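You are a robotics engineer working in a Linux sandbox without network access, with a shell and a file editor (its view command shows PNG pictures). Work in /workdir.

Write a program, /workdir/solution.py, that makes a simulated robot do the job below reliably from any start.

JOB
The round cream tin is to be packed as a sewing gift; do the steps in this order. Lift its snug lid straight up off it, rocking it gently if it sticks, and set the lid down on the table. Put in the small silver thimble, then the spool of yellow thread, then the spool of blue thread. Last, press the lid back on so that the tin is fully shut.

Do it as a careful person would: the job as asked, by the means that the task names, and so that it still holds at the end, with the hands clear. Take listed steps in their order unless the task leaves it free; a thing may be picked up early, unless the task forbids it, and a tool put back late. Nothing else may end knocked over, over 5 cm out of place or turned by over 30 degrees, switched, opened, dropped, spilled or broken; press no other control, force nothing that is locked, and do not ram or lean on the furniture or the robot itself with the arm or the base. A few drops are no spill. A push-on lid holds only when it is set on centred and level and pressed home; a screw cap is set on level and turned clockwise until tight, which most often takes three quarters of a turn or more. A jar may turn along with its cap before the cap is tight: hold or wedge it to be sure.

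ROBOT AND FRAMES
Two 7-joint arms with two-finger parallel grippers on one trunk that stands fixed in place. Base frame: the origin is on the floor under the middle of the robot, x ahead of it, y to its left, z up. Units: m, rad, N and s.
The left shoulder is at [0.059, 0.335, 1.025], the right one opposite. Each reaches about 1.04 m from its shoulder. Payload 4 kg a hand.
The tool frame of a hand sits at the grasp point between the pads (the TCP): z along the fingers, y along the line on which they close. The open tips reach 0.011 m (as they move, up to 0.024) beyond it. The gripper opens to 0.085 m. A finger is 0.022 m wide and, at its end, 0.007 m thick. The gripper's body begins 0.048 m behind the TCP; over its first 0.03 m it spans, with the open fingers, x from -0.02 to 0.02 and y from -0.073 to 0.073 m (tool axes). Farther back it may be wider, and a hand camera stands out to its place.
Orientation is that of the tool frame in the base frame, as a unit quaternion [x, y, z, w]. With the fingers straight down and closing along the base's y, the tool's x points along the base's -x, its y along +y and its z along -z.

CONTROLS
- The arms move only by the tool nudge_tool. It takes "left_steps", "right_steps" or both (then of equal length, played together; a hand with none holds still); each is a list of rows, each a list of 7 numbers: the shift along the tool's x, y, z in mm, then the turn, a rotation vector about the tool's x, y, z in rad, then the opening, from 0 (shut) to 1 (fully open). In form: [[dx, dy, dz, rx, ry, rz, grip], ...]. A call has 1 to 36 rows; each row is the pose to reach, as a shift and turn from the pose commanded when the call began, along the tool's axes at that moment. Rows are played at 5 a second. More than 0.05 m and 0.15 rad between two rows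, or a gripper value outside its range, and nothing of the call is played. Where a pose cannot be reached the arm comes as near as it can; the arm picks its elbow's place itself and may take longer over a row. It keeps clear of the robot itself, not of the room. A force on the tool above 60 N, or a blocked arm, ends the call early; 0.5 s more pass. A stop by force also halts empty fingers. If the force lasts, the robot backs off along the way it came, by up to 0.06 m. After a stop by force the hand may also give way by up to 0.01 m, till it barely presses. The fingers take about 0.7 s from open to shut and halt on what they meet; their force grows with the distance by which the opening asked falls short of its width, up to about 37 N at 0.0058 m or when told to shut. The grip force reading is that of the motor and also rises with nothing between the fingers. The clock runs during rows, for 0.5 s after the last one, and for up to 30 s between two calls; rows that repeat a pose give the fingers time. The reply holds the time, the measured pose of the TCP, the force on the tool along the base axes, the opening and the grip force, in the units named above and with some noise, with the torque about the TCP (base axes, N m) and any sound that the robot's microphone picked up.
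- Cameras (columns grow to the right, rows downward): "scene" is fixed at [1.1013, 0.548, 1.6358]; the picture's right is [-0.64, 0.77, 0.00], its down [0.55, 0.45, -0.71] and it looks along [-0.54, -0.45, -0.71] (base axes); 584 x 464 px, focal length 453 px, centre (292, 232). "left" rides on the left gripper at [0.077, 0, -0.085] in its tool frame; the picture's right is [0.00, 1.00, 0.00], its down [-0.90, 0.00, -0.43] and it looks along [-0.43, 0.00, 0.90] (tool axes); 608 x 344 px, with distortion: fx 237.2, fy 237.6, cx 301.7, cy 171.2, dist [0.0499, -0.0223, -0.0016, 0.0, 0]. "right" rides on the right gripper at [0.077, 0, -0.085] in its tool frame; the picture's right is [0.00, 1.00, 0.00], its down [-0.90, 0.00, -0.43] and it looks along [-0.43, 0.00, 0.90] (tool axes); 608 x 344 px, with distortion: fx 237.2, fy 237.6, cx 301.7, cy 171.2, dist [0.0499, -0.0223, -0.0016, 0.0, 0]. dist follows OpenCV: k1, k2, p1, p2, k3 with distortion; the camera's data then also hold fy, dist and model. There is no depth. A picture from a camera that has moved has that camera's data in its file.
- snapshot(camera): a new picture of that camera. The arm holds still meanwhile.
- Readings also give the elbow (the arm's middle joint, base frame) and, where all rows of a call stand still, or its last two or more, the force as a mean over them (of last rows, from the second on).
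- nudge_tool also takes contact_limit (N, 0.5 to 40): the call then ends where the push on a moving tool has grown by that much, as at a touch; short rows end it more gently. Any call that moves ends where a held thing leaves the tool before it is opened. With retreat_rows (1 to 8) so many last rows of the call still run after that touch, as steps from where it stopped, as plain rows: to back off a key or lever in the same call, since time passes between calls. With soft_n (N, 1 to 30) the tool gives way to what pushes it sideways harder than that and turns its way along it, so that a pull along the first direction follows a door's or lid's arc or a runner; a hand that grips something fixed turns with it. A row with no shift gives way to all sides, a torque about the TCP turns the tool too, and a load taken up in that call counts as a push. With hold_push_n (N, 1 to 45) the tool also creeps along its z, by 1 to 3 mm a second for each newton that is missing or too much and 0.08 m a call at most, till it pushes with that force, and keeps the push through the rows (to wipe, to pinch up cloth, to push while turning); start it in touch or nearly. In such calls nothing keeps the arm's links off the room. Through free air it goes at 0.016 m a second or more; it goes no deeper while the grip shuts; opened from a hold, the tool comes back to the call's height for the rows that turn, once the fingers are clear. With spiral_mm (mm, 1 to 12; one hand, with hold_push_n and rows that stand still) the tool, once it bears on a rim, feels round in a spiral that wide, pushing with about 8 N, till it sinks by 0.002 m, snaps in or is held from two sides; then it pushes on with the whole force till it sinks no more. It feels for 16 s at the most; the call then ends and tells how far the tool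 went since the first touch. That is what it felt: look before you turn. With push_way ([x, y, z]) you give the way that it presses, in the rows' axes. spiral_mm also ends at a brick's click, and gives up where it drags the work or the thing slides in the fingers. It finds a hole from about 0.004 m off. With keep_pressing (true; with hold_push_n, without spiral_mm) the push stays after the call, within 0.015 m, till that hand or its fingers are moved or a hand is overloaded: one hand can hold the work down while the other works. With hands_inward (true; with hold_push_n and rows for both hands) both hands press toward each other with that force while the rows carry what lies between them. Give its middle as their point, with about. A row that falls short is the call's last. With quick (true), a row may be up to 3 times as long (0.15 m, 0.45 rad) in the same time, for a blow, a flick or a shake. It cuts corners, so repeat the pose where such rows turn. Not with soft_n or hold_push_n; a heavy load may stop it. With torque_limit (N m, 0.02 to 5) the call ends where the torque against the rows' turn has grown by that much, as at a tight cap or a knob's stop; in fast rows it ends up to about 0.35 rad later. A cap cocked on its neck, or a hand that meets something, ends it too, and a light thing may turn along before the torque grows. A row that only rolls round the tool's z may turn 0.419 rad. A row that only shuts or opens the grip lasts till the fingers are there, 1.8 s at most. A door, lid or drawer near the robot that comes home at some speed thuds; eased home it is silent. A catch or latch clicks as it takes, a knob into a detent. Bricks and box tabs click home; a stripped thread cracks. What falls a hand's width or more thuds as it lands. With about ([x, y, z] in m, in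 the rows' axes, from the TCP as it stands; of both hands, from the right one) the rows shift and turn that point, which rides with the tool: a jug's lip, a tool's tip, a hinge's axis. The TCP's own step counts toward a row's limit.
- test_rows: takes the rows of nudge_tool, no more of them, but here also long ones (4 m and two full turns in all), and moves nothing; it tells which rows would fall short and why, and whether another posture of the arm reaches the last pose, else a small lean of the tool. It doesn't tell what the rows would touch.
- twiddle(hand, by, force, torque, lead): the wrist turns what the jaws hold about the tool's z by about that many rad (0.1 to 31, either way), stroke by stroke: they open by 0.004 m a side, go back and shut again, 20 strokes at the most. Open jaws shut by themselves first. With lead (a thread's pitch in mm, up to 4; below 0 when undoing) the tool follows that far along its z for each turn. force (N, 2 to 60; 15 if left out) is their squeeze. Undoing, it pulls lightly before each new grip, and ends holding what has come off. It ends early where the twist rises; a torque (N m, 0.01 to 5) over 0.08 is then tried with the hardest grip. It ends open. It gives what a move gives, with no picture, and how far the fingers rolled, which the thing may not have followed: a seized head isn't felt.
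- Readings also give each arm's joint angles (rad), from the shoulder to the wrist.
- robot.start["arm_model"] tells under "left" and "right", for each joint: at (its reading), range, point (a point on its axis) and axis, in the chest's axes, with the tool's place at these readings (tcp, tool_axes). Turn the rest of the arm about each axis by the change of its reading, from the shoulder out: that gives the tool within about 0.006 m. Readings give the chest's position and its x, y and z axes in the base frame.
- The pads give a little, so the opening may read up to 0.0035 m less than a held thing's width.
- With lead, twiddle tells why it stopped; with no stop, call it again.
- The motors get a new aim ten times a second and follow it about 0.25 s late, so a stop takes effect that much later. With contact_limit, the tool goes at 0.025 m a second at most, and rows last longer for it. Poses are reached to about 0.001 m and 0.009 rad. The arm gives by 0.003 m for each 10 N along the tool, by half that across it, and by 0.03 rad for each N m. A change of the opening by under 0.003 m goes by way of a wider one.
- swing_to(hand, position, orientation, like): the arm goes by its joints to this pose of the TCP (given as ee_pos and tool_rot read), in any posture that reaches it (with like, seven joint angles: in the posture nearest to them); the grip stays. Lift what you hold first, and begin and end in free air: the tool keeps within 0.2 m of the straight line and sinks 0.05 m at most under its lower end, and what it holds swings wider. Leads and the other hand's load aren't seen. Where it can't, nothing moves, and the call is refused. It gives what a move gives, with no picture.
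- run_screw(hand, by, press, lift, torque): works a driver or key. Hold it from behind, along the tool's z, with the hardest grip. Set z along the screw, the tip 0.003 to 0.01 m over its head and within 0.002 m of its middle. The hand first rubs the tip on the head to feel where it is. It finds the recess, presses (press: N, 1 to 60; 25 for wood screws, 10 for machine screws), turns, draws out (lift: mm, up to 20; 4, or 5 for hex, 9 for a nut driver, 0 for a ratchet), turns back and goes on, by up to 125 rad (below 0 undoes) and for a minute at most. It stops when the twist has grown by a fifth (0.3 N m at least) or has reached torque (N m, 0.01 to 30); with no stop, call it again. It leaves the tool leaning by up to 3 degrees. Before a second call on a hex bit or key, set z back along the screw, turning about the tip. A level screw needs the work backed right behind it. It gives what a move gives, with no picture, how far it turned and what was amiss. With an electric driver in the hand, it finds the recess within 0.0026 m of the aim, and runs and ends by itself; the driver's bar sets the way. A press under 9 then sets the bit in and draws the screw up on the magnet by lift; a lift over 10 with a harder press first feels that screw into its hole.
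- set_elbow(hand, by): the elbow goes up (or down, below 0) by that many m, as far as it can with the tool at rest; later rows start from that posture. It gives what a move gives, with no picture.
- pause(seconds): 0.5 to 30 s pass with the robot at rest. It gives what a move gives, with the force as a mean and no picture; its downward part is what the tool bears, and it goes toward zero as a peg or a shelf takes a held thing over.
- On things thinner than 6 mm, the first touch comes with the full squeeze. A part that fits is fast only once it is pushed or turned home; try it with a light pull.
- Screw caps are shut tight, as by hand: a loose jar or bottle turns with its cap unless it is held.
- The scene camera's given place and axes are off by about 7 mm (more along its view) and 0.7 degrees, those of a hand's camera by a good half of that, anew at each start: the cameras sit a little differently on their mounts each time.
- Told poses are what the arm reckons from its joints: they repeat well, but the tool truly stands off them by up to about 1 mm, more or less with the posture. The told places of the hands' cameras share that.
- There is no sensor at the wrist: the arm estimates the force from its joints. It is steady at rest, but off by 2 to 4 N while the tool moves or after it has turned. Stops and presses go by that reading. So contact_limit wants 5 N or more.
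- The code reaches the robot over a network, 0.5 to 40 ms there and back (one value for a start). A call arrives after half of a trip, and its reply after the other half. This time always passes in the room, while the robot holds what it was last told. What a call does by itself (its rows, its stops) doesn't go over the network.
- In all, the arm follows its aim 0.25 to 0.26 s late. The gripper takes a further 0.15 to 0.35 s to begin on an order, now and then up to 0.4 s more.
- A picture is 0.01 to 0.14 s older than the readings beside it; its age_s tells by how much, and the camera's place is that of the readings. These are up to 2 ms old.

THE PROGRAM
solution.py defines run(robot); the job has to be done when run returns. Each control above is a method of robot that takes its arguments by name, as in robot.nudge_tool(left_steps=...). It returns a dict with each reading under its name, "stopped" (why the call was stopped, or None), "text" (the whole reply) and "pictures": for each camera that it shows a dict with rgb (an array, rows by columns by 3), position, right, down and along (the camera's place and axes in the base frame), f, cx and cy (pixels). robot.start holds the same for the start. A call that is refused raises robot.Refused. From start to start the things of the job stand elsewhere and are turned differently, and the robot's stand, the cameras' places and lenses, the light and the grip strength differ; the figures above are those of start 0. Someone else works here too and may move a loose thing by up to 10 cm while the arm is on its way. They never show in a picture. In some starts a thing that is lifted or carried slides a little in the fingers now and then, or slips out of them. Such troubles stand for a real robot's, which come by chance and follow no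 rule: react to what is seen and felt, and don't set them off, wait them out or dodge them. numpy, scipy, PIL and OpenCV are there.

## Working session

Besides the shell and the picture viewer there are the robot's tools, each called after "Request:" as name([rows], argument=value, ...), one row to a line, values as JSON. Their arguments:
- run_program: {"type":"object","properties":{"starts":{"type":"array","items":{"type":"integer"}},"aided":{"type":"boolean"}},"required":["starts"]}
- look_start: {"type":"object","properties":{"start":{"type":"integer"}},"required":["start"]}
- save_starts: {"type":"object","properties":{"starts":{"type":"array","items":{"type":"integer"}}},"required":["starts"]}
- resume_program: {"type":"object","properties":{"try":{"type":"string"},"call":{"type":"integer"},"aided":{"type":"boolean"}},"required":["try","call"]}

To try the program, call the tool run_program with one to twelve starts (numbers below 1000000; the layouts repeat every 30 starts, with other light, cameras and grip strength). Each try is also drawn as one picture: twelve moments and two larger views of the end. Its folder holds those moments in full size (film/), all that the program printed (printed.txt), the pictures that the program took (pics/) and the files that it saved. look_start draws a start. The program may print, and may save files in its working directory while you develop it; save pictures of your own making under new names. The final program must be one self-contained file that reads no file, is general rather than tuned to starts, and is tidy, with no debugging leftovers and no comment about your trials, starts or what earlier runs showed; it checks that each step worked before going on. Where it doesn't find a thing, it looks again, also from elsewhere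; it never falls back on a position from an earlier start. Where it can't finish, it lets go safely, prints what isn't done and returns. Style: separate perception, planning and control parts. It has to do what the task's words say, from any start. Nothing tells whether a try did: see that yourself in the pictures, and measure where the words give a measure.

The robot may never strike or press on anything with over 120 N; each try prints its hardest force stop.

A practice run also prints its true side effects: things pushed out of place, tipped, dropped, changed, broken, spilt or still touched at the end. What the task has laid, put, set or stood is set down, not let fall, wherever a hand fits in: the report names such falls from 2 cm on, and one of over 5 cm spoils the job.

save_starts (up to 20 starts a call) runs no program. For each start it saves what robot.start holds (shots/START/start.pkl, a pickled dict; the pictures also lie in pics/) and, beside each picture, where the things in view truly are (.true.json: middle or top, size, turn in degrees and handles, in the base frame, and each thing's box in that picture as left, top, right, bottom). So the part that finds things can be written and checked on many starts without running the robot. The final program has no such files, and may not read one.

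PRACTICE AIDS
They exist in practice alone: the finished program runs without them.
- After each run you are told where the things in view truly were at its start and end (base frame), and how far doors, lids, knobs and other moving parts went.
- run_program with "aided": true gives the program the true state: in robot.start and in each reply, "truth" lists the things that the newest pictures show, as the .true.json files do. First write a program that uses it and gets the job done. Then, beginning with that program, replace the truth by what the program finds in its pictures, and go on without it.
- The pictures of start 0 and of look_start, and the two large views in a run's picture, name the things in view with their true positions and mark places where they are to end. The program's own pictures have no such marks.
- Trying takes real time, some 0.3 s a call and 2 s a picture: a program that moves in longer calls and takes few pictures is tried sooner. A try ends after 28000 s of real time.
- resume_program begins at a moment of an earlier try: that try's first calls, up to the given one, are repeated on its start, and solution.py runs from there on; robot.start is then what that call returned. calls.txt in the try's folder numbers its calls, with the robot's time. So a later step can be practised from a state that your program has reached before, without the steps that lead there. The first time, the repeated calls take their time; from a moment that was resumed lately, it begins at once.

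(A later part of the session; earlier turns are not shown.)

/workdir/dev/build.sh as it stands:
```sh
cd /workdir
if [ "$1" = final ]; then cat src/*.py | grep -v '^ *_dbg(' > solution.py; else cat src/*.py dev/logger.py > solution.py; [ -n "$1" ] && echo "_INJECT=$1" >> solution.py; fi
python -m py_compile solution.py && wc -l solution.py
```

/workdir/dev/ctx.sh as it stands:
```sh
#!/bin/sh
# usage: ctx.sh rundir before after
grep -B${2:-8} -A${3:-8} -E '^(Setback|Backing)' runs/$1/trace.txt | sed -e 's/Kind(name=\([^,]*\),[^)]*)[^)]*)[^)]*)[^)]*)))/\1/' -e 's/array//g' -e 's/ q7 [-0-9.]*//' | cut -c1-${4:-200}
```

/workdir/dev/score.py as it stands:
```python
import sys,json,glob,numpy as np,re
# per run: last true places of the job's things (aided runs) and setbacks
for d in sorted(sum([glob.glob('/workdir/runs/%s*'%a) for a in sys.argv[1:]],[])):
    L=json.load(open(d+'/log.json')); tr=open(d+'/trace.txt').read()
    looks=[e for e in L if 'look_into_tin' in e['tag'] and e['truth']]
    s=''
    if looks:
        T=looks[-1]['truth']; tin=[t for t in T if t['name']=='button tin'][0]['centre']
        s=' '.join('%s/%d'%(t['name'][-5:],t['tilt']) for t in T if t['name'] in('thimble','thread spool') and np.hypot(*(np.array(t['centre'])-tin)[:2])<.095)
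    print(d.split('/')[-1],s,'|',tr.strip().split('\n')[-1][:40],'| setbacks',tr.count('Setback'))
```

Request:
run_program(starts=[15,16,22,23,5,34,26,17,113,114,115,116], aided=true)

```text
start 15: the program ran to its end; ended at 217 s after 127 calls; force stops 0; side effects: none; picture: runs/017_start15/film.png
truly, at the start (base frame, m): button tin middle [0.64, 0.0, 0.822], turned -90.0 degrees; thimble middle [0.585, 0.29, 0.791], turned 10.0 degrees; thread spool middle [0.7, -0.273, 0.801], turned 31.0 degrees; thread spool middle [0.723, -0.358, 0.801], turned 108.0 degrees; lid middle [0.64, 0.0, 0.868], turned -90.0 degrees
truly, at the end (base frame, m): button tin middle [0.639, 0.001, 0.822], turned -90.0 degrees; thimble middle [0.623, 0.008, 0.795], turned 106.0 degrees; thread spool middle [0.615, -0.037, 0.798], turned -32.0 degrees; lid middle [0.639, 0.001, 0.868], turned -90.0 degrees; button middle [0.684, 0.031, 0.786], turned -57.0 degrees; white dish middle [0.84, 0.26, 0.79], turned -90.0 degrees
truly, parts that move: chain-nose pliers grip turns from 17 (shut) to 0 (open) degrees: 17 at the start, 17 to 17 on the way, 17 at the end; chain-nose pliers grip turns from 21 (shut) to 0 (open) degrees: 20.8 at the start, 20.8 to 20.8 on the way, 20.8 at the end; chain-nose pliers grip turns from 17 (shut) to 0 (open) degrees: 17 at the start, 17 to 17 on the way, 17 at the end; chain-nose pliers grip turns from 21 (shut) to 0 (open) degrees: 20.8 at the start, 20.8 to 20.8 on the way, 20.8 at the end
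Setback in 'put in the blue spool': it slipped from the fingers.
Setback in 'press the lid on': it slipped from the fingers.
The tin is packed and shut.

start 16: the program ran to its end; ended at 167 s after 99 calls; force stops 0; side effects: none; picture: runs/017_start16/film.png
truly, at the start (base frame, m): button tin middle [0.49, 0.05, 0.822], turned -90.0 degrees; thimble middle [0.425, 0.392, 0.791], turned 133.0 degrees; thread spool middle [0.547, -0.111, 0.801], turned -19.0 degrees; thread spool middle [0.472, -0.412, 0.801], turned -54.0 degrees; lid middle [0.49, 0.05, 0.868], turned -90.0 degrees
truly, at the end (base frame, m): button tin middle [0.49, 0.05, 0.822], turned -90.0 degrees; thimble middle [0.474, 0.057, 0.795], turned -135.0 degrees; thread spool middle [0.472, 0.012, 0.805], turned -93.0 degrees; lid middle [0.49, 0.05, 0.868], turned -90.0 degrees; white dish middle [0.69, 0.31, 0.79], turned -90.0 degrees; button middle [0.535, 0.08, 0.786], turned -57.0 degrees
truly, parts that move: chain-nose pliers grip turns from 17 (shut) to 0 (open) degrees: 17 at the start, 17 to 17 on the way, 17 at the end
The tin is packed and shut.

start 22: the program ran to its end; ended at 167 s after 101 calls; force stops 0; side effects: none; picture: runs/017_start22/film.png
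truly, at the start (base frame, m): button tin middle [0.69, -0.15, 0.822], turned -90.0 degrees; thimble middle [0.639, 0.311, 0.791], turned -89.0 degrees; thread spool middle [0.679, -0.308, 0.801], turned 13.0 degrees; thread spool middle [0.736, -0.303, 0.801], turned 147.0 degrees; lid middle [0.69, -0.15, 0.868], turned -90.0 degrees
truly, at the end (base frame, m): button tin middle [0.69, -0.15, 0.822], turned -90.0 degrees; thimble middle [0.689, -0.179, 0.795], turned 25.0 degrees; thread spool middle [0.698, -0.141, 0.805], turned 27.0 degrees; thread spool middle [0.654, -0.16, 0.805], turned -169.0 degrees; lid middle [0.69, -0.15, 0.868], turned -92.0 degrees; white dish middle [0.89, 0.11, 0.79], turned -90.0 degrees; button middle [0.735, -0.12, 0.786], turned -57.0 degrees
truly, parts that move: chain-nose pliers grip turns from 21 (shut) to 0 (open) degrees: 20.8 at the start, 20.8 to 20.8 on the way, 20.8 at the end; chain-nose pliers grip turns from 17 (shut) to 0 (open) degrees: 17 at the start, 17 to 17 on the way, 17 at the end; chain-nose pliers grip turns from 21 (shut) to 0 (open) degrees: 20.8 at the start, 20.8 to 20.8 on the way, 20.8 at the end; chain-nose pliers grip turns from 17 (shut) to 0 (open) degrees: 17 at the start, 17 to 17 on the way, 17 at the end
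The tin is packed and shut.

start 23: the program ran to its end; ended at 164 s after 101 calls; force stops 0; side effects: none; picture: runs/017_start23/film.png
truly, at the start (base frame, m): button tin middle [0.44, 0.1, 0.822], turned -90.0 degrees; thimble middle [0.522, 0.243, 0.791], turned 28.0 degrees; thread spool middle [0.335, -0.081, 0.801], turned 10.0 degrees; thread spool middle [0.372, -0.286, 0.801], turned -55.0 degrees; lid middle [0.44, 0.1, 0.868], turned -90.0 degrees; spare crest button middle [0.615, 0.16, 0.785], turned 40.0 degrees; spare crest button middle [0.63, 0.2, 0.785], turned -70.0 degrees
truly, at the end (base frame, m): button tin middle [0.44, 0.1, 0.822], turned -90.0 degrees; lid middle [0.44, 0.1, 0.868], turned -92.0 degrees; white dish middle [0.64, 0.36, 0.79], turned -90.0 degrees
The tin is packed and shut.

start 5: the program ran to its end; ended at 169 s after 101 calls; force stops 0; side effects: none; picture: runs/017_start5/film.png
truly, at the start (base frame, m): button tin middle [0.64, 0.05, 0.822], turned -90.0 degrees; thimble middle [0.677, 0.253, 0.791], turned -178.0 degrees; thread spool middle [0.594, -0.347, 0.801], turned 176.0 degrees; thread spool middle [0.698, -0.41, 0.801], turned -178.0 degrees; lid middle [0.64, 0.05, 0.868], turned -90.0 degrees
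truly, at the end (base frame, m): button tin middle [0.64, 0.05, 0.822], turned -90.0 degrees; lid middle [0.64, 0.05, 0.868], turned -90.0 degrees; white dish middle [0.84, 0.31, 0.79], turned -90.0 degrees
truly, parts that move: chain-nose pliers grip turns from 17 (shut) to 0 (open) degrees: 17 at the start, 17 to 17 on the way, 17 at the end; chain-nose pliers grip turns from 21 (shut) to 0 (open) degrees: 20.8 at the start, 20.8 to 20.8 on the way, 20.8 at the end
The tin is packed and shut.

start 34: the program ran to its end; ended at 176 s after 102 calls; force stops 0; side effects: none; picture: runs/017_start34/film.png
truly, at the start (base frame, m): button tin middle [0.64, 0.0, 0.822], turned -90.0 degrees; thimble middle [0.744, 0.141, 0.791], turned 35.0 degrees; thread spool middle [0.637, -0.419, 0.801], turned -34.0 degrees; thread spool middle [0.63, -0.207, 0.801], turned -83.0 degrees; lid middle [0.64, 0.0, 0.868], turned -90.0 degrees
truly, at the end (base frame, m): button tin middle [0.64, 0.0, 0.822], turned -90.0 degrees; lid middle [0.64, 0.0, 0.868], turned -91.0 degrees; white dish middle [0.84, 0.26, 0.79], turned -90.0 degrees
truly, parts that move: chain-nose pliers grip turns from 21 (shut) to 0 (open) degrees: 20.8 at the start, 20.8 to 20.8 on the way, 20.8 at the end
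The tin is packed and shut.

start 26: the program ran to its end; ended at 166 s after 99 calls; force stops 0; side effects: none; picture: runs/017_start26/film.png
truly, at the start (base frame, m): button tin middle [0.64, 0.05, 0.822], turned -90.0 degrees; thimble middle [0.688, 0.495, 0.791], turned 17.0 degrees; thread spool middle [0.691, -0.154, 0.801], turned 39.0 degrees; thread spool middle [0.581, -0.29, 0.801], turned 133.0 degrees; lid middle [0.64, 0.05, 0.868], turned -90.0 degrees
truly, at the end (base frame, m): button tin middle [0.64, 0.05, 0.822], turned -90.0 degrees; lid middle [0.64, 0.05, 0.868], turned -90.0 degrees; white dish middle [0.84, 0.31, 0.79], turned -90.0 degrees
truly, parts that move: chain-nose pliers grip turns from 17 (shut) to 0 (open) degrees: 17 at the start, 17 to 17 on the way, 17 at the end
The tin is packed and shut.

start 17: the program ran to its end; ended at 172 s after 100 calls; force stops 0; side effects: none; picture: runs/017_start17/film.png
truly, at the start (base frame, m): button tin middle [0.64, 0.1, 0.822], turned -90.0 degrees; thimble middle [0.608, 0.322, 0.791], turned 163.0 degrees; thread spool middle [0.584, -0.333, 0.801], turned 83.0 degrees; thread spool middle [0.701, -0.035, 0.801], turned -79.0 degrees; lid middle [0.64, 0.1, 0.868], turned -90.0 degrees
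truly, at the end (base frame, m): button tin middle [0.64, 0.1, 0.822], turned -90.0 degrees; lid middle [0.64, 0.1, 0.868], turned -90.0 degrees; white dish middle [0.84, 0.36, 0.79], turned -90.0 degrees
The tin is packed and shut.

start 113: the program ran to its end; ended at 171 s after 107 calls; force stops 0; side effects: none; picture: runs/017_start113/film.png
truly, at the start (base frame, m): button tin middle [0.44, 0.1, 0.822], turned -90.0 degrees; thimble middle [0.522, 0.243, 0.791], turned 28.0 degrees; thread spool middle [0.335, -0.081, 0.801], turned 10.0 degrees; thread spool middle [0.372, -0.286, 0.801], turned -55.0 degrees; lid middle [0.44, 0.1, 0.868], turned -90.0 degrees; spare crest button middle [0.615, 0.16, 0.785], turned 40.0 degrees; spare crest button middle [0.63, 0.2, 0.785], turned -70.0 degrees; white dish middle [0.64, 0.36, 0.79], turned -90.0 degrees; spare crest button middle [0.685, 0.21, 0.785], turned -150.0 degrees
truly, at the end (base frame, m): button tin middle [0.44, 0.1, 0.822], turned -90.0 degrees; lid middle [0.44, 0.1, 0.868], turned -91.0 degrees; white dish middle [0.64, 0.36, 0.79], turned -90.0 degrees
The tin is packed and shut.

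start 114: the program ran to its end; ended at 187 s after 100 calls; force stops 0; side effects: none; picture: runs/017_start114/film.png
truly, at the start (base frame, m): button tin middle [0.64, -0.05, 0.822], turned -90.0 degrees; thimble middle [0.708, 0.172, 0.791], turned 40.0 degrees; thread spool middle [0.572, -0.365, 0.801], turned -125.0 degrees; thread spool middle [0.529, -0.458, 0.801], turned -100.0 degrees; lid middle [0.64, -0.05, 0.868], turned -90.0 degrees
truly, at the end (base frame, m): button tin middle [0.64, -0.05, 0.822], turned -90.0 degrees; lid middle [0.64, -0.05, 0.868], turned -88.0 degrees; white dish middle [0.84, 0.21, 0.79], turned -90.0 degrees
The tin is packed and shut.

start 115: the program ran to its end; ended at 175 s after 109 calls; force stops 0; side effects: none; picture: runs/017_start115/film.png
truly, at the start (base frame, m): button tin middle [0.44, 0.0, 0.822], turned -90.0 degrees; thimble middle [0.481, 0.302, 0.791], turned -22.0 degrees; thread spool middle [0.363, -0.169, 0.801], turned -82.0 degrees; thread spool middle [0.414, -0.283, 0.801], turned -133.0 degrees; lid middle [0.44, 0.0, 0.868], turned -90.0 degrees; spare crest button middle [0.63, 0.1, 0.785], turned -70.0 degrees; spare crest button middle [0.615, 0.06, 0.785], turned 40.0 degrees; white dish middle [0.64, 0.26, 0.79], turned -90.0 degrees; spare crest button middle [0.685, 0.11, 0.785], turned -150.0 degrees; sewn crest button middle [0.72, -0.261, 0.786], turned -89.0 degrees
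truly, at the end (base frame, m): button tin middle [0.44, 0.0, 0.822], turned -90.0 degrees; thimble middle [0.421, 0.009, 0.795], turned 76.0 degrees; thread spool middle [0.422, -0.026, 0.805], turned 162.0 degrees; thread spool middle [0.456, 0.009, 0.805], turned -115.0 degrees; lid middle [0.44, 0.0, 0.868], turned -90.0 degrees; button middle [0.485, 0.03, 0.786], turned -57.0 degrees; white dish middle [0.64, 0.26, 0.79], turned -90.0 degrees
truly, parts that move: chain-nose pliers grip turns from 21 (shut) to 0 (open) degrees: 20.8 at the start, 20.8 to 20.8 on the way, 20.8 at the end
The tin is packed and shut.

start 116: the program ran to its end; ended at 174 s after 100 calls; force stops 0; side effects: none; picture: runs/017_start116/film.png
truly, at the start (base frame, m): button tin middle [0.64, 0.05, 0.822], turned -90.0 degrees; thimble middle [0.688, 0.495, 0.791], turned 17.0 degrees; thread spool middle [0.691, -0.154, 0.801], turned 39.0 degrees; thread spool middle [0.581, -0.29, 0.801], turned 133.0 degrees; lid middle [0.64, 0.05, 0.868], turned -90.0 degrees
truly, at the end (base frame, m): button tin middle [0.64, 0.05, 0.822], turned -90.0 degrees; lid middle [0.64, 0.05, 0.868], turned -90.0 degrees; white dish middle [0.84, 0.31, 0.79], turned -90.0 degrees
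truly, parts that move: chain-nose pliers grip turns from 17 (shut) to 0 (open) degrees: 17 at the start, 17 to 17 on the way, 17 at the end
The tin is packed and shut.
```

```bash
cd /workdir && python dev/score.py 016 017; sh dev/ctx.sh 017_start15 4 14 220
```

```text
016_start4 imble/0 spool/0 spool/0 | The tin is packed and shut. | setbacks 0
017_start113 imble/0 spool/0 spool/0 | The tin is packed and shut. | setbacks 0
017_start114 imble/0 spool/0 spool/0 | The tin is packed and shut. | setbacks 0
017_start115 imble/0 spool/0 spool/0 | The tin is packed and shut. | setbacks 0
017_start116 imble/0 spool/0 spool/0 | The tin is packed and shut. | setbacks 0
017_start15 imble/0 spool/0 spool/90 | The tin is packed and shut. | setbacks 2
017_start16 imble/0 spool/0 spool/0 | The tin is packed and shut. | setbacks 0
017_start17 imble/0 spool/0 spool/0 | The tin is packed and shut. | setbacks 0
017_start22 imble/0 spool/0 spool/0 | The tin is packed and shut. | setbacks 0
017_start23 imble/0 spool/0 spool/0 | The tin is packed and shut. | setbacks 0
017_start26 imble/0 spool/0 spool/0 | The tin is packed and shut. | setbacks 0
017_start34 imble/0 spool/0 spool/0 | The tin is packed and shut. | setbacks 0
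017_start5 imble/0 spool/0 spool/0 | The tin is packed and shut. | setbacks 0
  #67 121.0  feel<pick<pack R [0.7224, -0.3573, 0.813] F [-0.7, 0.3, 1.1] o 0.0481   
  #68 122.5  set_fingers<pick<pack R [0.7224, -0.3573, 0.8131] F [-0.1, -0.3, 0.3] o 0.0273    spool[0.723, -0.358, 0.802]/0
  #69 124.5  move<rise<pack R [0.7223, -0.3571, 0.9304] F [0.2, -0.4, -1.5] o 0.0273    spool[0.723, -0.357, 0.919]/0
  #70 127.2  move<pack R [0.6641, -0.1711, 0.9305] F [1.2, -1.5, 0.2] o 0.0 stopped in row 11 (right hand): the held thing left the tool ['heard: thud']  spool[0.708, -0.287, 0.794]/90
Setback in 'put in the blue spool': it slipped from the fingers.
  #71 130.9  move<look_down_on<look_into_tin R [0.6405, -0.0014, 0.9535] F [-0.4, -1.1, -1.6] o 0.0853   
  #72  snap 20 right look_down_on<look_into_tin<has_arrived
ring open tin c[0.6401, 0.0006, 0.8644] s[-0.004, -0.008] sup0.96
newcomer blue spool [0.541, -0.004]=0.04 [0.569, -0.011]L2.8=-0.03
  #73 133.8  move<stand_by<withdraw R [0.5175, -0.3112, 1.064] F [1.0, 0.4, -0.7] o 0.0853   
  #74  snap 21 left overviews<scan_table<pack
  #75  snap 22 right overviews<scan_table<pack
sight blue spool []
sight blue spool [0.71, -0.288]L2.2=1.04 [0.841, -0.241]L0.0=0.38
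  #76 137.0  move<home_in<pack R [0.711, -0.29, 0.9315] F [-0.7, -1.8, 0.8] o 0.0853   
  #77  snap 23 right home_in<pack
sight blue spool [0.709, -0.287]L5.3=1.06 [0.852, -0.237]L3.1=0.51
  #78 138.6  move<home_in<pack R [0.7096, -0.2888, 0.9311] F [-0.6, -0.6, 1.0] o 0.0484   
  #79 140.3  move<home_in<pack R [0.709, -0.2896, 0.8559] F [0.5, -1.2, 2.0] o 0.0484   
--
lid close c[0.6332, -0.6366, 0.7955] s[-0.006, 0.006] sup1.00
  #99 173.7  feel<pick<take_lid R [0.6332, -0.6362, 0.8239] F [-1.9, 0.7, 0.8] o 0.0403   
  #100 175.0  set_fingers<pick<take_lid R [0.6329, -0.6363, 0.8254] F [1.0, 0.0, -0.9] o 0.0203   
  #101 177.2  move<rise<carry_lid R [0.6331, -0.6356, 0.8951] F [-0.4, 1.1, -0.1] o 0.0 stopped in row 9 (right hand): the held thing left the tool   lid[0.632, -0.636, 0.797]/0
Setback in 'press the lid on': it slipped from the fingers.
  #102 178.9  move<rise<back_off R [0.6328, -0.6357, 0.9296] F [-0.4, 0.6, -0.9] o 0.0   
  #103 180.3  move<look_down_on<look_at_lid R [0.6326, -0.6359, 0.9565] F [0.3, 1.2, -2.0] o 0.0848   
  #104  snap 31 right look_down_on<look_at_lid<close_tin
ring lid c[0.6332, -0.6359, 0.7958] s[-0.006, 0.006] sup1.00
  #105 184.8  move<look_down_on<look_into_tin R [0.6408, 0.0007, 0.9493] F [-1.8, 1.0, -1.3] o 0.0848   
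  #106  snap 32 right look_down_on<look_into_tin<seat_lid
ring open tin c[0.6401, 0.0003, 0.8644] s[-0.005, -0.01] sup0.96
  #107  snap 33 left seat_lid<close_tin
  #108 189.1  move<look_down_on<look_at_lid R [0.6329, -0.6363, 0.9522] F [-0.2, 1.9, -1.6] o 0.0848   
  #109  snap 34 right look_down_on<look_at_lid<seat_lid
ring lid c[0.6331, -0.6358, 0.796] s[-0.004, 0.003] sup1.00
  #110 191.1  move<take_lid<seat_lid R [0.6328, -0.6362, 0.8416] F [-1.4, 2.0, 0.1] o 0.04   
  #111  snap 35 right take_lid<seat_lid<close_tin
lid close c[0.633, -0.6358, 0.7956] s[-0.005, 0.006] sup1.00
```

View /workdir/runs/017_start15/film.png

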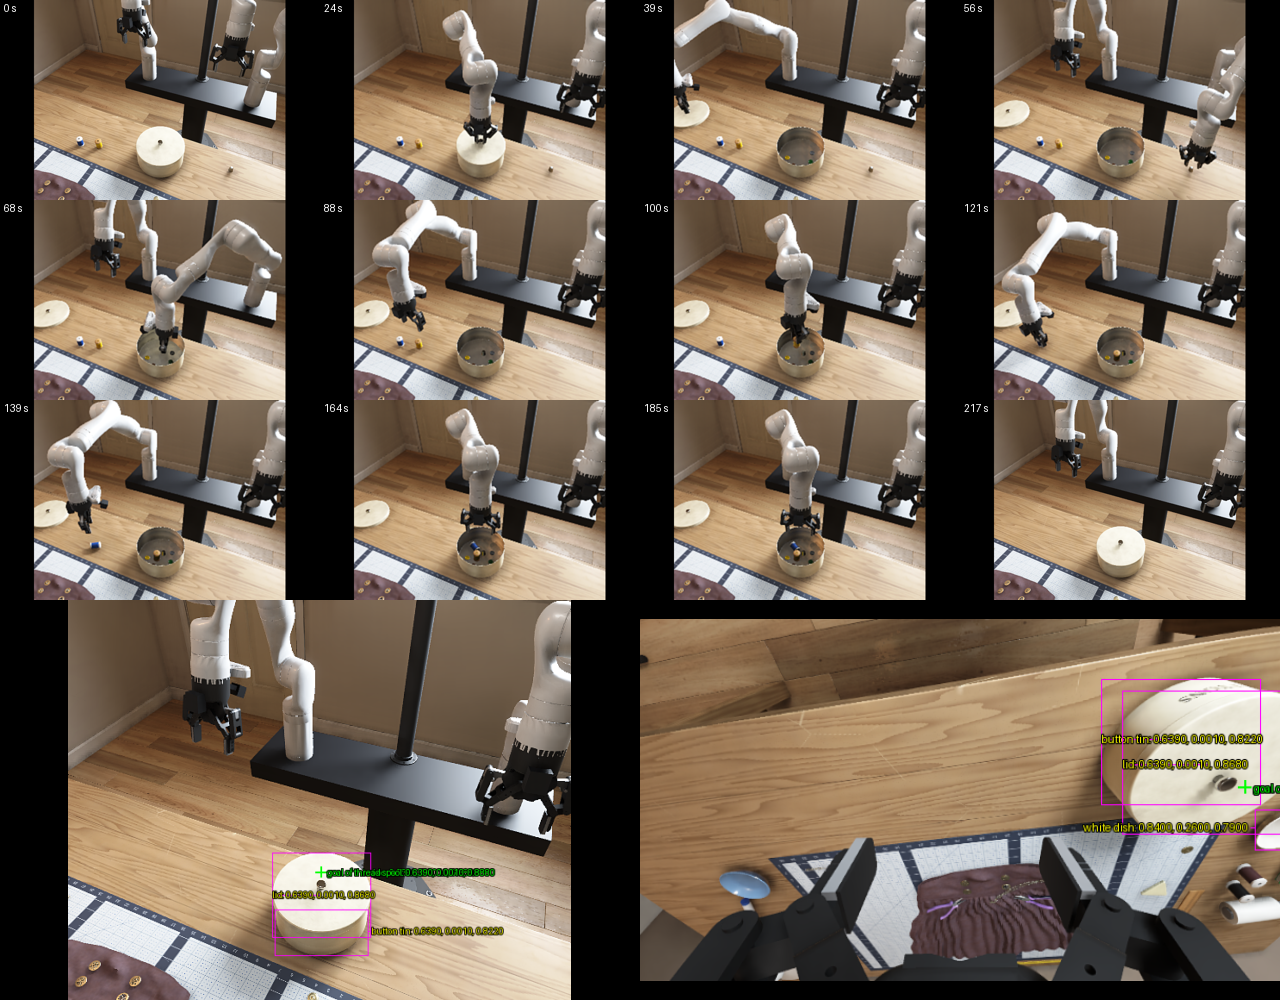

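```bash
cd /workdir && sh dev/build.sh "{'move<carry_lid<seat_lid':[1],'move<pack':[1,3,5],'item':(0,220),'lid':(0,260),'seed':1}"
```

```text
1622 solution.py
```

Request:
run_program(starts=[100,101,103,104,106,108,111,112], aided=true)

```text
start 100: the program ran to its end; ended at 278 s after 176 calls; force stops 0; side effects: none; picture: runs/018_start100/film.png
truly, at the start (base frame, m): button tin middle [0.64, 0.0, 0.822], turned -90.0 degrees; thimble middle [0.518, 0.428, 0.791], turned 93.0 degrees; thread spool middle [0.694, -0.148, 0.801], turned -156.0 degrees; thread spool middle [0.602, -0.293, 0.801], turned 36.0 degrees; lid middle [0.64, 0.0, 0.868], turned -90.0 degrees
truly, at the end (base frame, m): button tin middle [0.64, 0.0, 0.822], turned -90.0 degrees; lid middle [0.64, 0.0, 0.868], turned -89.0 degrees; white dish middle [0.84, 0.26, 0.79], turned -90.0 degrees
truly, parts that move: chain-nose pliers grip turns from 17 (shut) to 0 (open) degrees: 17 at the start, 17 to 17 on the way, 17 at the end
Setback in 'put in the thimble': it slipped from the fingers.
Setback in 'put in the yellow spool': it slipped from the fingers.
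Setback in 'put in the blue spool': it slipped from the fingers.
Setback in 'press the lid on': it slipped from the fingers.
The tin is packed and shut.

start 101: the program ran to its end; ended at 262 s after 161 calls; force stops 0; side effects: thread spool was dropped, not set down; thread spool was let fall 10 cm into its place; picture: runs/018_start101/film.png
truly, at the start (base frame, m): button tin middle [0.64, 0.05, 0.822], turned -90.0 degrees; thimble middle [0.532, 0.459, 0.791], turned -128.0 degrees; thread spool middle [0.54, -0.283, 0.801], turned -130.0 degrees; thread spool middle [0.709, -0.173, 0.801], turned -87.0 degrees; lid middle [0.64, 0.05, 0.868], turned -90.0 degrees
truly, at the end (base frame, m): button tin middle [0.64, 0.05, 0.822], turned -90.0 degrees; lid middle [0.64, 0.05, 0.868], turned -89.0 degrees; white dish middle [0.84, 0.31, 0.79], turned -90.0 degrees
truly, parts that move: chain-nose pliers grip turns from 17 (shut) to 0 (open) degrees: 17 at the start, 17 to 17 on the way, 17 at the end
Setback in 'put in the thimble': it slipped from the fingers.
Setback in 'put in the yellow spool': it slipped from the fingers.
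Setback in 'put in the blue spool': it slipped from the fingers.
Setback in 'press the lid on': it slipped from the fingers.
Setback in 'press the lid on': it slipped from the fingers.
The tin is packed and shut.

start 103: the program ran to its end; ended at 407 s after 208 calls; force stops 0; side effects: thimble was dropped, not set down; thimble was let fall 11 cm into its place; picture: runs/018_start103/film.png
truly, at the start (base frame, m): button tin middle [0.64, 0.05, 0.822], turned -90.0 degrees; thimble middle [0.594, 0.476, 0.791], turned -167.0 degrees; thread spool middle [0.616, -0.091, 0.801], turned -32.0 degrees; thread spool middle [0.554, -0.124, 0.801], turned -42.0 degrees; lid middle [0.64, 0.05, 0.868], turned -90.0 degrees
truly, at the end (base frame, m): button tin middle [0.64, 0.05, 0.822], turned -90.0 degrees; thimble middle [0.618, 0.185, 0.788], turned -139.0 degrees; thread spool middle [0.616, -0.091, 0.801], turned -32.0 degrees; thread spool middle [0.554, -0.124, 0.801], turned -42.0 degrees; lid middle [0.641, 0.295, 0.797], turned -68.0 degrees; button middle [0.605, 0.09, 0.786], turned 42.0 degrees; button middle [0.65, 0.1, 0.786], turned -90.0 degrees; button middle [0.67, 0.0, 0.786], turned 9.0 degrees; white dish middle [0.84, 0.31, 0.79], turned -90.0 degrees; button middle [0.685, 0.08, 0.786], turned -57.0 degrees; button middle [0.695, 0.04, 0.786], turned -24.0 degrees
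Setback in 'put in the thimble': it slipped from the fingers.
Setback in 'put in the thimble': not in sight: thimble.
Setback in 'put in the thimble': not in sight: thimble.
Setback in 'put in the thimble': not in sight: thimble.
Setback in 'put in the thimble': not in sight: thimble.
Setback in 'put in the thimble': not in sight: thimble.
Setback in 'put in the thimble': not in sight: thimble.
Not done: put in the thimble, put in the yellow spool, put in the blue spool, press the lid on.

start 104: the program ran to its end; ended at 309 s after 164 calls; force stops 0; side effects: thimble was dropped, not set down; thimble was let fall 11 cm into its place; picture: runs/018_start104/film.png
truly, at the start (base frame, m): button tin middle [0.64, 0.05, 0.822], turned -90.0 degrees; thimble middle [0.64, 0.216, 0.791], turned 103.0 degrees; thread spool middle [0.652, -0.322, 0.801], turned 112.0 degrees; thread spool middle [0.513, -0.339, 0.801], turned -82.0 degrees; lid middle [0.64, 0.05, 0.868], turned -90.0 degrees
truly, at the end (base frame, m): button tin middle [0.64, 0.05, 0.822], turned -90.0 degrees; thimble middle [0.636, 0.231, 0.788], turned -23.0 degrees; thread spool middle [0.652, -0.322, 0.801], turned 112.0 degrees; thread spool middle [0.513, -0.339, 0.801], turned -82.0 degrees; lid middle [0.675, 0.381, 0.797], turned -59.0 degrees; button middle [0.605, 0.09, 0.786], turned 42.0 degrees; button middle [0.65, 0.1, 0.786], turned -90.0 degrees; white dish middle [0.84, 0.31, 0.79], turned -90.0 degrees; button middle [0.685, 0.08, 0.786], turned -57.0 degrees; button middle [0.695, 0.04, 0.786], turned -24.0 degrees
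Setback in 'put in the thimble': it slipped from the fingers.
Setback in 'put in the thimble': it is not where it was seen.
Setback in 'put in the thimble': it is not where it was seen.
Setback in 'put in the thimble': it is not where it was seen.
Setback in 'put in the thimble': it is not where it was seen.
Setback in 'put in the thimble': not in sight: thimble.
Setback in 'put in the thimble': not in sight: thimble.
Not done: put in the thimble, put in the yellow spool, put in the blue spool, press the lid on.

start 106: the program ran to its end; ended at 348 s after 194 calls; force stops 0; side effects: thread spool was dropped, not set down; thread spool was let fall 12 cm into its place; picture: runs/018_start106/film.png
truly, at the start (base frame, m): button tin middle [0.49, 0.05, 0.822], turned -90.0 degrees; thimble middle [0.425, 0.392, 0.791], turned 133.0 degrees; thread spool middle [0.547, -0.111, 0.801], turned -19.0 degrees; thread spool middle [0.472, -0.412, 0.801], turned -54.0 degrees; lid middle [0.49, 0.05, 0.868], turned -90.0 degrees; spare crest button middle [0.665, 0.11, 0.785], turned 40.0 degrees; spare crest button middle [0.68, 0.15, 0.785], turned -70.0 degrees; white dish middle [0.69, 0.31, 0.79], turned -90.0 degrees; spare crest button middle [0.735, 0.16, 0.785], turned -150.0 degrees
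truly, at the end (base frame, m): button tin middle [0.49, 0.05, 0.822], turned -90.0 degrees; lid middle [0.49, 0.05, 0.868], turned -98.0 degrees; white dish middle [0.69, 0.31, 0.79], turned -90.0 degrees
truly, parts that move: chain-nose pliers grip turns from 21 (shut) to 0 (open) degrees: 20.8 at the start, 20.8 to 20.8 on the way, 20.8 at the end; chain-nose pliers grip turns from 17 (shut) to 0 (open) degrees: 17 at the start, 17 to 17 on the way, 17 at the end
Setback in 'put in the thimble': it slipped from the fingers.
Setback in 'put in the thimble': it is not where it was seen.
Setback in 'put in the yellow spool': it slipped from the fingers.
Setback in 'press the lid on': it slipped from the fingers.
The tin is packed and shut.

start 108: the program ran to its end; ended at 405 s after 206 calls; force stops 0; side effects: thimble on the floor; picture: runs/018_start108/film.png
truly, at the start (base frame, m): button tin middle [0.64, 0.05, 0.822], turned -90.0 degrees; thimble middle [0.526, 0.183, 0.791], turned 29.0 degrees; thread spool middle [0.598, -0.089, 0.801], turned 121.0 degrees; thread spool middle [0.718, -0.257, 0.801], turned -107.0 degrees; lid middle [0.64, 0.05, 0.868], turned -90.0 degrees
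truly, at the end (base frame, m): button tin middle [0.64, 0.05, 0.822], turned -90.0 degrees; thimble middle [0.547, -0.162, 0.008], turned 156.0 degrees; thread spool middle [0.598, -0.089, 0.801], turned 121.0 degrees; thread spool middle [0.718, -0.257, 0.801], turned -107.0 degrees; lid middle [0.668, 0.293, 0.797], turned -67.0 degrees; button middle [0.605, 0.09, 0.786], turned 42.0 degrees; button middle [0.65, 0.1, 0.786], turned -90.0 degrees; button middle [0.67, 0.0, 0.786], turned 9.0 degrees; white dish middle [0.84, 0.31, 0.79], turned -90.0 degrees; button middle [0.685, 0.08, 0.786], turned -57.0 degrees; button middle [0.695, 0.04, 0.786], turned -24.0 degrees
Setback in 'put in the thimble': it slipped from the fingers.
Setback in 'put in the thimble': not in sight: thimble.
Setback in 'put in the thimble': not in sight: thimble.
Setback in 'put in the thimble': it is not where it was seen.
Setback in 'put in the thimble': not in sight: thimble.
Setback in 'put in the thimble': not in sight: thimble.
Setback in 'put in the thimble': not in sight: thimble.
Not done: put in the thimble, put in the yellow spool, put in the blue spool, press the lid on.

start 111: the program ran to its end; ended at 222 s after 140 calls; force stops 0; side effects: thimble was dropped, not set down; thimble was let fall 10 cm into its place; picture: runs/018_start111/film.png
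truly, at the start (base frame, m): button tin middle [0.69, -0.05, 0.822], turned -90.0 degrees; thimble middle [0.751, 0.4, 0.791], turned 1.0 degrees; thread spool middle [0.715, -0.229, 0.801], turned 101.0 degrees; thread spool middle [0.683, -0.399, 0.801], turned 98.0 degrees; lid middle [0.69, -0.05, 0.868], turned -90.0 degrees
truly, at the end (base frame, m): button tin middle [0.691, -0.048, 0.822], turned -90.0 degrees; lid middle [0.69, -0.049, 0.869], turned -88.0 degrees; white dish middle [0.89, 0.21, 0.79], turned -90.0 degrees
truly, parts that move: chain-nose pliers grip turns from 21 (shut) to 0 (open) degrees: 20.8 at the start, 20.8 to 20.8 on the way, 20.8 at the end
Setback in 'put in the thimble': it slipped from the fingers.
Setback in 'put in the blue spool': it slipped from the fingers.
Setback in 'press the lid on': it slipped from the fingers.
The tin is packed and shut.

start 112: the program ran to its end; ended at 333 s after 192 calls; force stops 0; side effects: none; picture: runs/018_start112/film.png
truly, at the start (base frame, m): button tin middle [0.69, -0.15, 0.822], turned -90.0 degrees; thimble middle [0.639, 0.311, 0.791], turned -89.0 degrees; thread spool middle [0.679, -0.308, 0.801], turned 13.0 degrees; thread spool middle [0.736, -0.303, 0.801], turned 147.0 degrees; lid middle [0.69, -0.15, 0.868], turned -90.0 degrees
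truly, at the end (base frame, m): button tin middle [0.69, -0.151, 0.822], turned -90.0 degrees; thimble middle [0.708, -0.161, 0.792], turned 80.0 degrees; thread spool middle [0.675, -0.184, 0.798], turned 59.0 degrees; thread spool middle [0.637, -0.142, 0.798], turned -102.0 degrees; lid middle [0.69, -0.151, 0.868], turned -89.0 degrees; button middle [0.735, -0.121, 0.786], turned -57.0 degrees; white dish middle [0.89, 0.11, 0.79], turned -90.0 degrees
truly, parts that move: chain-nose pliers grip turns from 17 (shut) to 0 (open) degrees: 17 at the start, 17 to 17 on the way, 17 at the end; chain-nose pliers grip turns from 21 (shut) to 0 (open) degrees: 20.8 at the start, 20.8 to 20.8 on the way, 20.8 at the end; chain-nose pliers grip turns from 21 (shut) to 0 (open) degrees: 20.8 at the start, 20.8 to 20.8 on the way, 20.8 at the end; chain-nose pliers grip turns from 17 (shut) to 0 (open) degrees: 17 at the start, 17 to 17 on the way, 17 at the end
Setback in 'put in the thimble': it slipped from the fingers.
Setback in 'put in the yellow spool': it slipped from the fingers.
Setback in 'put in the blue spool': it is not where it was seen.
Setback in 'put in the blue spool': it slipped from the fingers.
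Setback in 'press the lid on': it slipped from the fingers.
The tin is packed and shut.
```

```bash
cd /workdir && python dev/score.py 018; grep -n -m1 -A60 INJECT runs/018_start104/trace.txt | sed -e 's/ q7 [-0-9.]*//' | cut -c1-190; cat dev/mont.py
```

```text
018_start100 imble/96 spool/90 spool/0 | The tin is packed and shut. | setbacks 4
018_start101 imble/0 spool/0 spool/0 | The tin is packed and shut. | setbacks 5
018_start103  | Not done: put in the thimble, put in the | setbacks 7
018_start104  | Not done: put in the thimble, put in the | setbacks 7
018_start106 imble/96 spool/90 spool/0 | The tin is packed and shut. | setbacks 4
018_start108  | Not done: put in the thimble, put in the | setbacks 7
018_start111 imble/0 spool/0 spool/168 | The tin is packed and shut. | setbacks 3
018_start112 imble/96 spool/90 spool/90 | The tin is packed and shut. | setbacks 5
49:INJECT drop at 219
50-  #34 51.2  move<pack L [0.6402, 0.2112, 0.9304] F [-0.1, -0.3, -0.7] o 0.0 the held thing left the tool   thimble[0.636, 0.231, 0.788]/96
51-Setback in 'put in the thimble': it slipped from the fingers.
52-  #35 53.7  move<look_down_on<look_into_tin L [0.6406, 0.0493, 0.9537] F [0.6, 0.2, -1.5] o 0.0849   
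53-  #36  snap 11 left look_down_on<look_into_tin<has_arrived
54-ring open tin c[0.6406, 0.0493, 0.8644] s[-0.004, -0.008] sup0.92
55-newcomer thimble []
56-  #37 56.5  move<stand_by<withdraw L [0.5169, 0.3584, 1.0637] F [0.6, -0.6, -0.5] o 0.0849   
57-  #38  snap 12 left overviews<scan_table<pack
58-  #39  snap 13 right overviews<scan_table<pack
59-sight thimble [0.649, 0.232]L0.2=0.41 [0.704, 0.61]L1.1=0.34
60-sight thimble [0.475, -0.424]L0.1=0.21 [0.696, -0.35]=0.17
61-sight yellow spool [0.81, 0.168]L4.8=0.33 [0.519, 0.574]L3.1=0.31
62-sight yellow spool [0.649, -0.32]=1.03
63-sight blue spool []
64-sight blue spool [0.512, -0.338]=1.11
65-  #40 62.1 cpu3.4 move<home_in<pack L [0.6487, 0.2319, 0.9308] F [0.9, 0.1, -1.6] o 0.0849   
66-  #41  snap 14 left home_in<pack
67-sight thimble [0.652, 0.229]L1.5=0.29 [0.785, 0.218]L1.6=0.20
68-sight yellow spool []
69-sight blue spool []
70-Setback in 'put in the thimble': it is not where it was seen.
71-  #42 65.5 cpu1.2 move<look_down_on<look_into_tin L [0.6397, 0.0492, 0.9541] F [0.7, 1.9, -2.2] o 0.0849   
72-  #43  snap 15 left look_down_on<look_into_tin<has_arrived
73-ring open tin c[0.6406, 0.0492, 0.8647] s[-0.003, -0.01] sup0.92
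74-newcomer thimble []
75-  #44 68.3  move<stand_by<withdraw L [0.518, 0.3581, 1.0643] F [0.1, -0.1, -1.8] o 0.0849   
76-  #45  snap 16 left overviews<scan_table<pack
77-  #46  snap 17 right overviews<scan_table<pack
78-sight thimble [0.648, 0.232]L0.2=0.42 [0.431, 0.697]L0.0=0.38
79-sight thimble [0.694, -0.057]L4.8=0.18 [0.691, -0.352]=0.17
80-sight yellow spool [0.81, 0.169]L4.8=0.34 [0.846, 0.4]L1.6=0.32
81-sight yellow spool [0.649, -0.32]=1.04
82-sight blue spool []
83-sight blue spool [0.512, -0.338]=1.11
84-  #47 73.5 cpu3.3 move<overviews<scan_table L [0.5375, 0.2087, 1.0635] F [0.6, 1.3, -3.0] o 0.0849   
85-  #48  snap 18 left overviews<scan_table<pack
86-sight thimble [0.636, 0.231]L4.5=0.33 [0.829, 0.152]L1.7=0.25
87-sight yellow spool [0.87, 0.169]L4.6=0.43 [0.52, 0.566]L3.0=0.40
88-sight blue spool []
89-  #49 77.4 cpu2.0 move<stand_by<use L [0.5172, 0.3585, 1.0641] F [-0.2, -0.6, -1.8] o 0.0849   
90-  #50 79.3  move<overviews<scan_table R [0.5375, -0.1105, 1.0639] F [-0.4, 0.8, 0.5] o 0.0851   
91-  #51  snap 19 right overviews<scan_table<pack
92-sight thimble [0.636, 0.232]L4.9=0.57 [0.489, -0.387]=0.24
93-sight yellow spool [0.65, -0.32]=0.99
94-sight blue spool [0.512, -0.338]=1.19
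95-  #52 82.4 cpu1.1 move<stand_by<use R [0.5173, -0.2605, 1.0638] F [-0.1, 1.8, -0.4] o 0.0851   
96-  #53 86.1  move<home_in<pack L [0.6358, 0.2326, 0.9311] F [1.7, -0.2, 2.4] o 0.0849   
97-  #54  snap 20 left home_in<pack
98-sight thimble [0.635, 0.235]=0.39 [0.491, 0.167]L3.1=0.29
99-sight yellow spool [0.739, 0.321]=0.21
100-sight blue spool []
101-  #55 89.6 cpu1.2 move<home_in<pack L [0.6353, 0.2348, 0.9318] F [0.2, -0.8, 2.2] o 0.038   
102-  #56 91.5  move<home_in<pack L [0.6354, 0.2349, 0.8362] F [0.1, 0.5, 4.4] o 0.038   
103-  #57  snap 21 left home_in<pack
104-close thimble [0.635, 0.236]=0.15 [140.315   0.   ] 0.018
105-  #58 93.5  move<rise<home_in L [0.6353, 0.2346, 0.9313] F [0.3, -1.1, 0.7] o 0.038   
106-  #59 95.6  move<home_in<pack L [0.6354, 0.2346, 0.9311] F [0.6, -1.3, 1.1] o 0.0851   
107-  #60  snap 22 left home_in<pack
108-sight thimble [0.49, 0.166]L3.5=0.34 [0.639, 0.232]L4.5=0.34
109-sight yellow spool [0.495, 0.138]L1.8=0.38
import sys,cv2,numpy as np,os
def mont(files,out,cols=2,scale=1.0):
    ims=[]
    for f in files:
        im=cv2.imread(f) if isinstance(f,str) else f.copy()
        im=cv2.resize(im,None,fx=scale,fy=scale,interpolation=cv2.INTER_CUBIC if scale>1 else cv2.INTER_AREA)
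        if isinstance(f,str): cv2.putText(im,'/'.join(f.split('/')[1:]).replace('pics/','')[:-4],(3,14),0,0.45,(0,255,0),1)
        ims.append(im)
    h=max(i.shape[0] for i in ims);w=max(i.shape[1] for i in ims)
    rows=-(-len(ims)//cols);M=np.zeros((rows*h,cols*w,3),np.uint8)
    for k,i in enumerate(ims): M[k//cols*h:k//cols*h+i.shape[0],k%cols*w:k%cols*w+i.shape[1]]=i
    cv2.imwrite(out,M)
if __name__=='__main__': mont(sys.argv[4:],sys.argv[1],int(sys.argv[2]),float(sys.argv[3]))
```

```bash
cd /workdir && grep -n -m1 -A44 INJECT runs/018_start103/trace.txt | sed -e 's/ q7 [-0-9.]*//' | cut -c1-170; grep -n -m1 -B2 -A3 INJECT runs/018_start108/trace.txt | cut -c1-220
```

```text
49:INJECT drop at 102
50-  #34 53.9  move<pack L [0.6141, 0.1631, 0.9311] F [-0.3, -0.7, 0.0] o 0.0 the held thing left the tool   thimble[0.618, 0.185, 0.788]/96
51-Setback in 'put in the thimble': it slipped from the fingers.
52-  #35 58.1  move<look_down_on<look_into_tin L [0.6407, 0.0505, 0.9536] F [0.6, 0.6, -1.4] o 0.0851   
53-  #36  snap 11 left look_down_on<look_into_tin<has_arrived
54-ring open tin c[0.6401, 0.05, 0.8648] s[0.004, -0.012] sup0.77
55-newcomer thimble []
56-  #37 61.0  move<stand_by<withdraw L [0.5174, 0.3598, 1.0634] F [0.2, -0.2, -0.1] o 0.0851   
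57-  #38  snap 12 left overviews<scan_table<pack
58-  #39  snap 13 right overviews<scan_table<pack
59-sight thimble [0.48, 0.383]L5.6=0.26 [0.611, 0.193]=0.24
60-sight thimble [0.476, -0.486]L0.2=0.22 [0.501, -0.624]L0.1=0.14
61-sight yellow spool [0.825, 0.373]=0.33 [0.805, 0.17]L4.8=0.31
62-sight yellow spool [0.618, -0.089]=0.97
63-sight blue spool []
64-sight blue spool [0.556, -0.123]=0.94
65-  #40 66.1 cpu3.2 move<overviews<scan_table L [0.5378, 0.2097, 1.0634] F [-1.1, 0.4, -1.7] o 0.0851   
66-  #41  snap 14 left overviews<scan_table<pack
67-sight thimble [0.612, 0.184]L-0.1=0.24 [0.825, 0.154]L1.6=0.23
68-sight yellow spool [0.864, 0.171]L1.5=0.44 [0.616, -0.091]=0.35
69-sight blue spool [0.555, -0.124]=1.14 [0.785, 0.19]L1.5=0.25
70-  #42 70.2 cpu2.1 move<stand_by<use L [0.5177, 0.3601, 1.0637] F [0.8, 1.3, -1.2] o 0.0851   
71-  #43 72.2  move<overviews<scan_table R [0.5371, -0.1093, 1.0632] F [-1.5, 1.8, -1.5] o 0.0851   
72-  #44  snap 15 right overviews<scan_table<pack
73-sight thimble [0.489, -0.392]=0.25 [0.514, -0.251]L3.2=0.08
74-sight yellow spool [0.62, -0.09]=1.03
75-sight blue spool [0.556, -0.124]=0.97
76-  #45 75.3 cpu1.2 move<stand_by<use R [0.517, -0.2598, 1.0637] F [-0.8, 2.3, -0.2] o 0.0851   
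77-  #46 77.2  move<overviews<scan_table L [0.6572, 0.4098, 1.0627] F [0.6, -0.1, -0.9] o 0.0851   
78-  #47  snap 16 left overviews<scan_table<pack
79-sight thimble [0.642, 0.406]L1.5=0.19 [0.607, 0.401]L1.8=0.16
80-sight yellow spool [0.84, 0.374]=0.33 [1.006, 0.423]L4.8=0.29
81-sight blue spool []
82-  #48 81.4 cpu2.2 move<stand_by<use L [0.5173, 0.3596, 1.0638] F [0.8, 0.6, -0.5] o 0.0851   
83-  #49 83.3  move<overviews<scan_table R [0.6573, -0.3091, 1.064] F [-1.7, 0.9, -1.6] o 0.0851   
84-  #50  snap 17 right overviews<scan_table<pack
85-sight thimble [0.621, -0.098]=0.06 [0.787, 0.059]L4.7=0.02
86-sight yellow spool [0.619, -0.091]=0.72
87-sight blue spool [0.822, 0.017]L0.9=0.22
88-  #51 86.4 cpu1.1 move<stand_by<use R [0.5172, -0.2897, 1.0636] F [-0.3, 3.1, -2.6] o 0.0851   
89-  #52 89.1  move<overviews<scan_table L [0.4581, 0.0202, 1.0645] F [0.6, 1.2, -1.0] o 0.0851   
90-  #53  snap 18 left overviews<scan_table<pack
91-sight thimble [0.434, 0.17]L5.9=0.33 [0.619, 0.185]L0.2=0.29
92-sight yellow spool [0.617, -0.09]=0.96
93-sight blue spool [0.554, -0.123]=1.22
47-  #31 45.4  set_fingers<pick<pack L [0.5266, 0.1828, 0.8075] F [-1.0, -0.7, 1.0] o 0.0173 q7 2.51    thimble[0.526, 0.183, 0.791]/1
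48-  #32 47.5  move<rise<pack L [0.5258, 0.1827, 0.9313] F [-0.4, 0.2, 1.8] o 0.0173 q7 2.595    thimble[0.525, 0.183, 0.915]/1
49:INJECT drop at 179
50-  #34 50.9  move<pack L [0.5279, 0.181, 0.931] F [-0.1, -0.7, 1.2] o 0.0 q7 2.562 the held thing left the tool   thimble[0.548, -0.162, 0.008]/96
51-Setback in 'put in the thimble': it slipped from the fingers.
52-  #35 52.8  move<look_down_on<look_into_tin L [0.6395, 0.0495, 0.954] F [-0.2, -0.2, 1.1] o 0.0852 q7 2.716    thimble[0.547, -0.162, 0.008]/96
```

```bash
cd /workdir && cat dev/data.py; ls runs/018_start104/pics | grep png | head -30 | tr '\n' ' '; cat dev/feat.py
```

```text
import json,glob,os,pickle,sys,numpy as np,cv2
sys.path.insert(0,'/workdir/dev')
from mont import mont
def src():
    g={'_dbg':lambda *a:None}
    exec(compile(''.join(open(f).read() for f in sorted(glob.glob('/workdir/src/[0-3]*.py'))),'/workdir/all.py','exec'),g)
    open('/workdir/all.py','w').write(''.join(open(f).read() for f in sorted(glob.glob('/workdir/src/[0-3]*.py'))))
    src.g=g
    return {k:v for k,v in g.items() if not k.startswith('__')}
def pic(f):
    p=json.load(open(f[:-4]+'.json')); p['rgb']=cv2.imread(f)[:,:,::-1].copy(); return p
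class Shot:
    def __init__(s,f,cam,truth,reading,tag='',k=0):
        s.f,s.cam,s.truth,s.reading,s.tag,s.k=f,cam,truth or [],reading,tag,k
        s.name=f.split('/')[-3].replace('start','')+'/'+f.split('/')[-1][:-4]
    @property
    def pic(s): return pic(s.f)
    @property
    def opening(s): return s.reading.get(s.cam+'_opening')
    @property
    def tool(s): g=src.g; return g['Tool'](np.array(s.reading[s.cam+'_ee_pos']),g['Rotation'].from_quat(s.reading[s.cam+'_tool_rot']),s.opening)
    @property
    def view(s):
        g=src.g
        if s.cam=='scene': return g['View'](s.pic)
        if s.first.f not in MOUNT: MOUNT[s.first.f]=g['find_mount_error'](s.first.pic,s.first.tool)[1]
        return g['hand_view'](s.pic,s.tool,MOUNT[s.first.f])
    def T(s,n): return [t for t in s.truth if t['name']==n]
MOUNT={}
def link(out):
    for s in out: s.first=[u for u in out if u.cam==s.cam][0]
    return out
def load_run(d):
    log=json.load(open(d+'/log.json')); fs=sorted(glob.glob(d+'/pics/*.png'))
    out=[Shot(f,f[:-4].split('_')[-1],log[0]['truth'],log[0]['reading'],'start',0) for f in fs[:3]]
    out+=[Shot(f,e['cam'],e['truth'],e['reading'],e['tag'],k+1) for k,(f,e) in enumerate(zip(fs[3:],log[1:]))]
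    return link(out)
def load_shot(n):
    d=f'/workdir/shots/{n}'; r=pickle.load(open(d+'/start.pkl','rb')); r.pop('pictures')
    tr=[]
    for c in('scene','left','right'):
        for t in json.load(open(f'{d}/pics/000_{c}.true.json'))['things']:
            if not any(u['centre']==t['centre'] for u in tr): tr.append(t)
    return link([Shot(f'{d}/pics/000_{c}.png',c,tr,r,'start') for c in('left','right','scene')])
RUNS=[d for d in sorted(glob.glob('/workdir/runs/00[789]*')) if os.path.exists(d+'/log.json') and len(glob.glob(d+'/pics/*.png'))>20]
def bgr(v): return np.ascontiguousarray(np.clip(v.rgb,0,255).astype(np.uint8)[:,:,::-1])
def crop(im,c,half,scale,label=None):
    M=np.array([[scale,0,(half-c[0])*scale],[0,scale,(half-c[1])*scale]],float)
    o=cv2.warpAffine(im,M,(int(2*half*scale),)*2,flags=cv2.INTER_CUBIC)
    if label: cv2.putText(o,label,(2,11),0,0.38,(0,255,0),1)
    return o,(lambda p:(np.asarray(p)*scale+M[:,2]))
def dots(im,px,col=(0,0,255),r=1):
    for p in np.reshape(px,(-1,2)):
        if np.all(np.abs(p)<5000): cv2.circle(im,(int(round(p[0]*16)),int(round(p[1]*16))),r*16,col,-1,cv2.LINE_AA,4)
000_left.png 000_right.png 000_scene.png 003_left.png 004_right.png 007_left.png 008_right.png 010_left.png 015_right.png 026_left.png 029_left.png 031_left.png 035_left.png 044_left.png 046_left.png 047_right.png 050_left.png 052_left.png 055_left.png 056_right.png 059_left.png 063_right.png 067_left.png 071_left.png 074_left.png 077_left.png 079_left.png 080_right.png 083_left.png 087_right.png import sys,pickle; sys.path.insert(0,'dev')
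from data import *
globals().update(src())
from multiprocessing import Pool
cv2.setNumThreads(1)
def job(d):
    out=[]; tin=lid=None
    for s in load_run(d):
        if s.T('button tin'): tin=at_height(np.array(s.T('button tin')[0]['centre']),TABLE_Z)
        if s.T('lid'): lid=np.array(s.T('lid')[0]['centre'])-[0,0,.017]; lid[2]=TABLE_Z if lid[2]<.785 else lid[2]
        if s.cam=='scene' or s.k==0 or s.opening<0.08 or not any(t in s.tag for t in('overviews','home_in','look_down','survey','hover','look')): continue
        v=s.view; got=sight_items(v,THIMBLE,WORK_AREA,tin,lid); th=[t for t in s.T('thimble') if flat_distance(t['centre'],tin)>0.1 and t['centre'][2]<0.8]
        keep=[g for g in got if reachable(g.item.foot) and g.score>0.2]
        out.append((d,s.k,tin,lid,th,[(g.item.foot,g.item.heading,g.score) for g in keep]))
    return out
if __name__=='__main__':
    ds=[d for d in sorted(sum([glob.glob('runs/%s*'%a) for a in sys.argv[1:]],[])) if os.path.exists(d+'/log.json')]
    with Pool(2) as p: R=sum(p.map(job,ds),[])
    pickle.dump(R,open('/tmp/cands.pkl','wb')); print(len(R),sum(len(r[-1]) for r in R))
```

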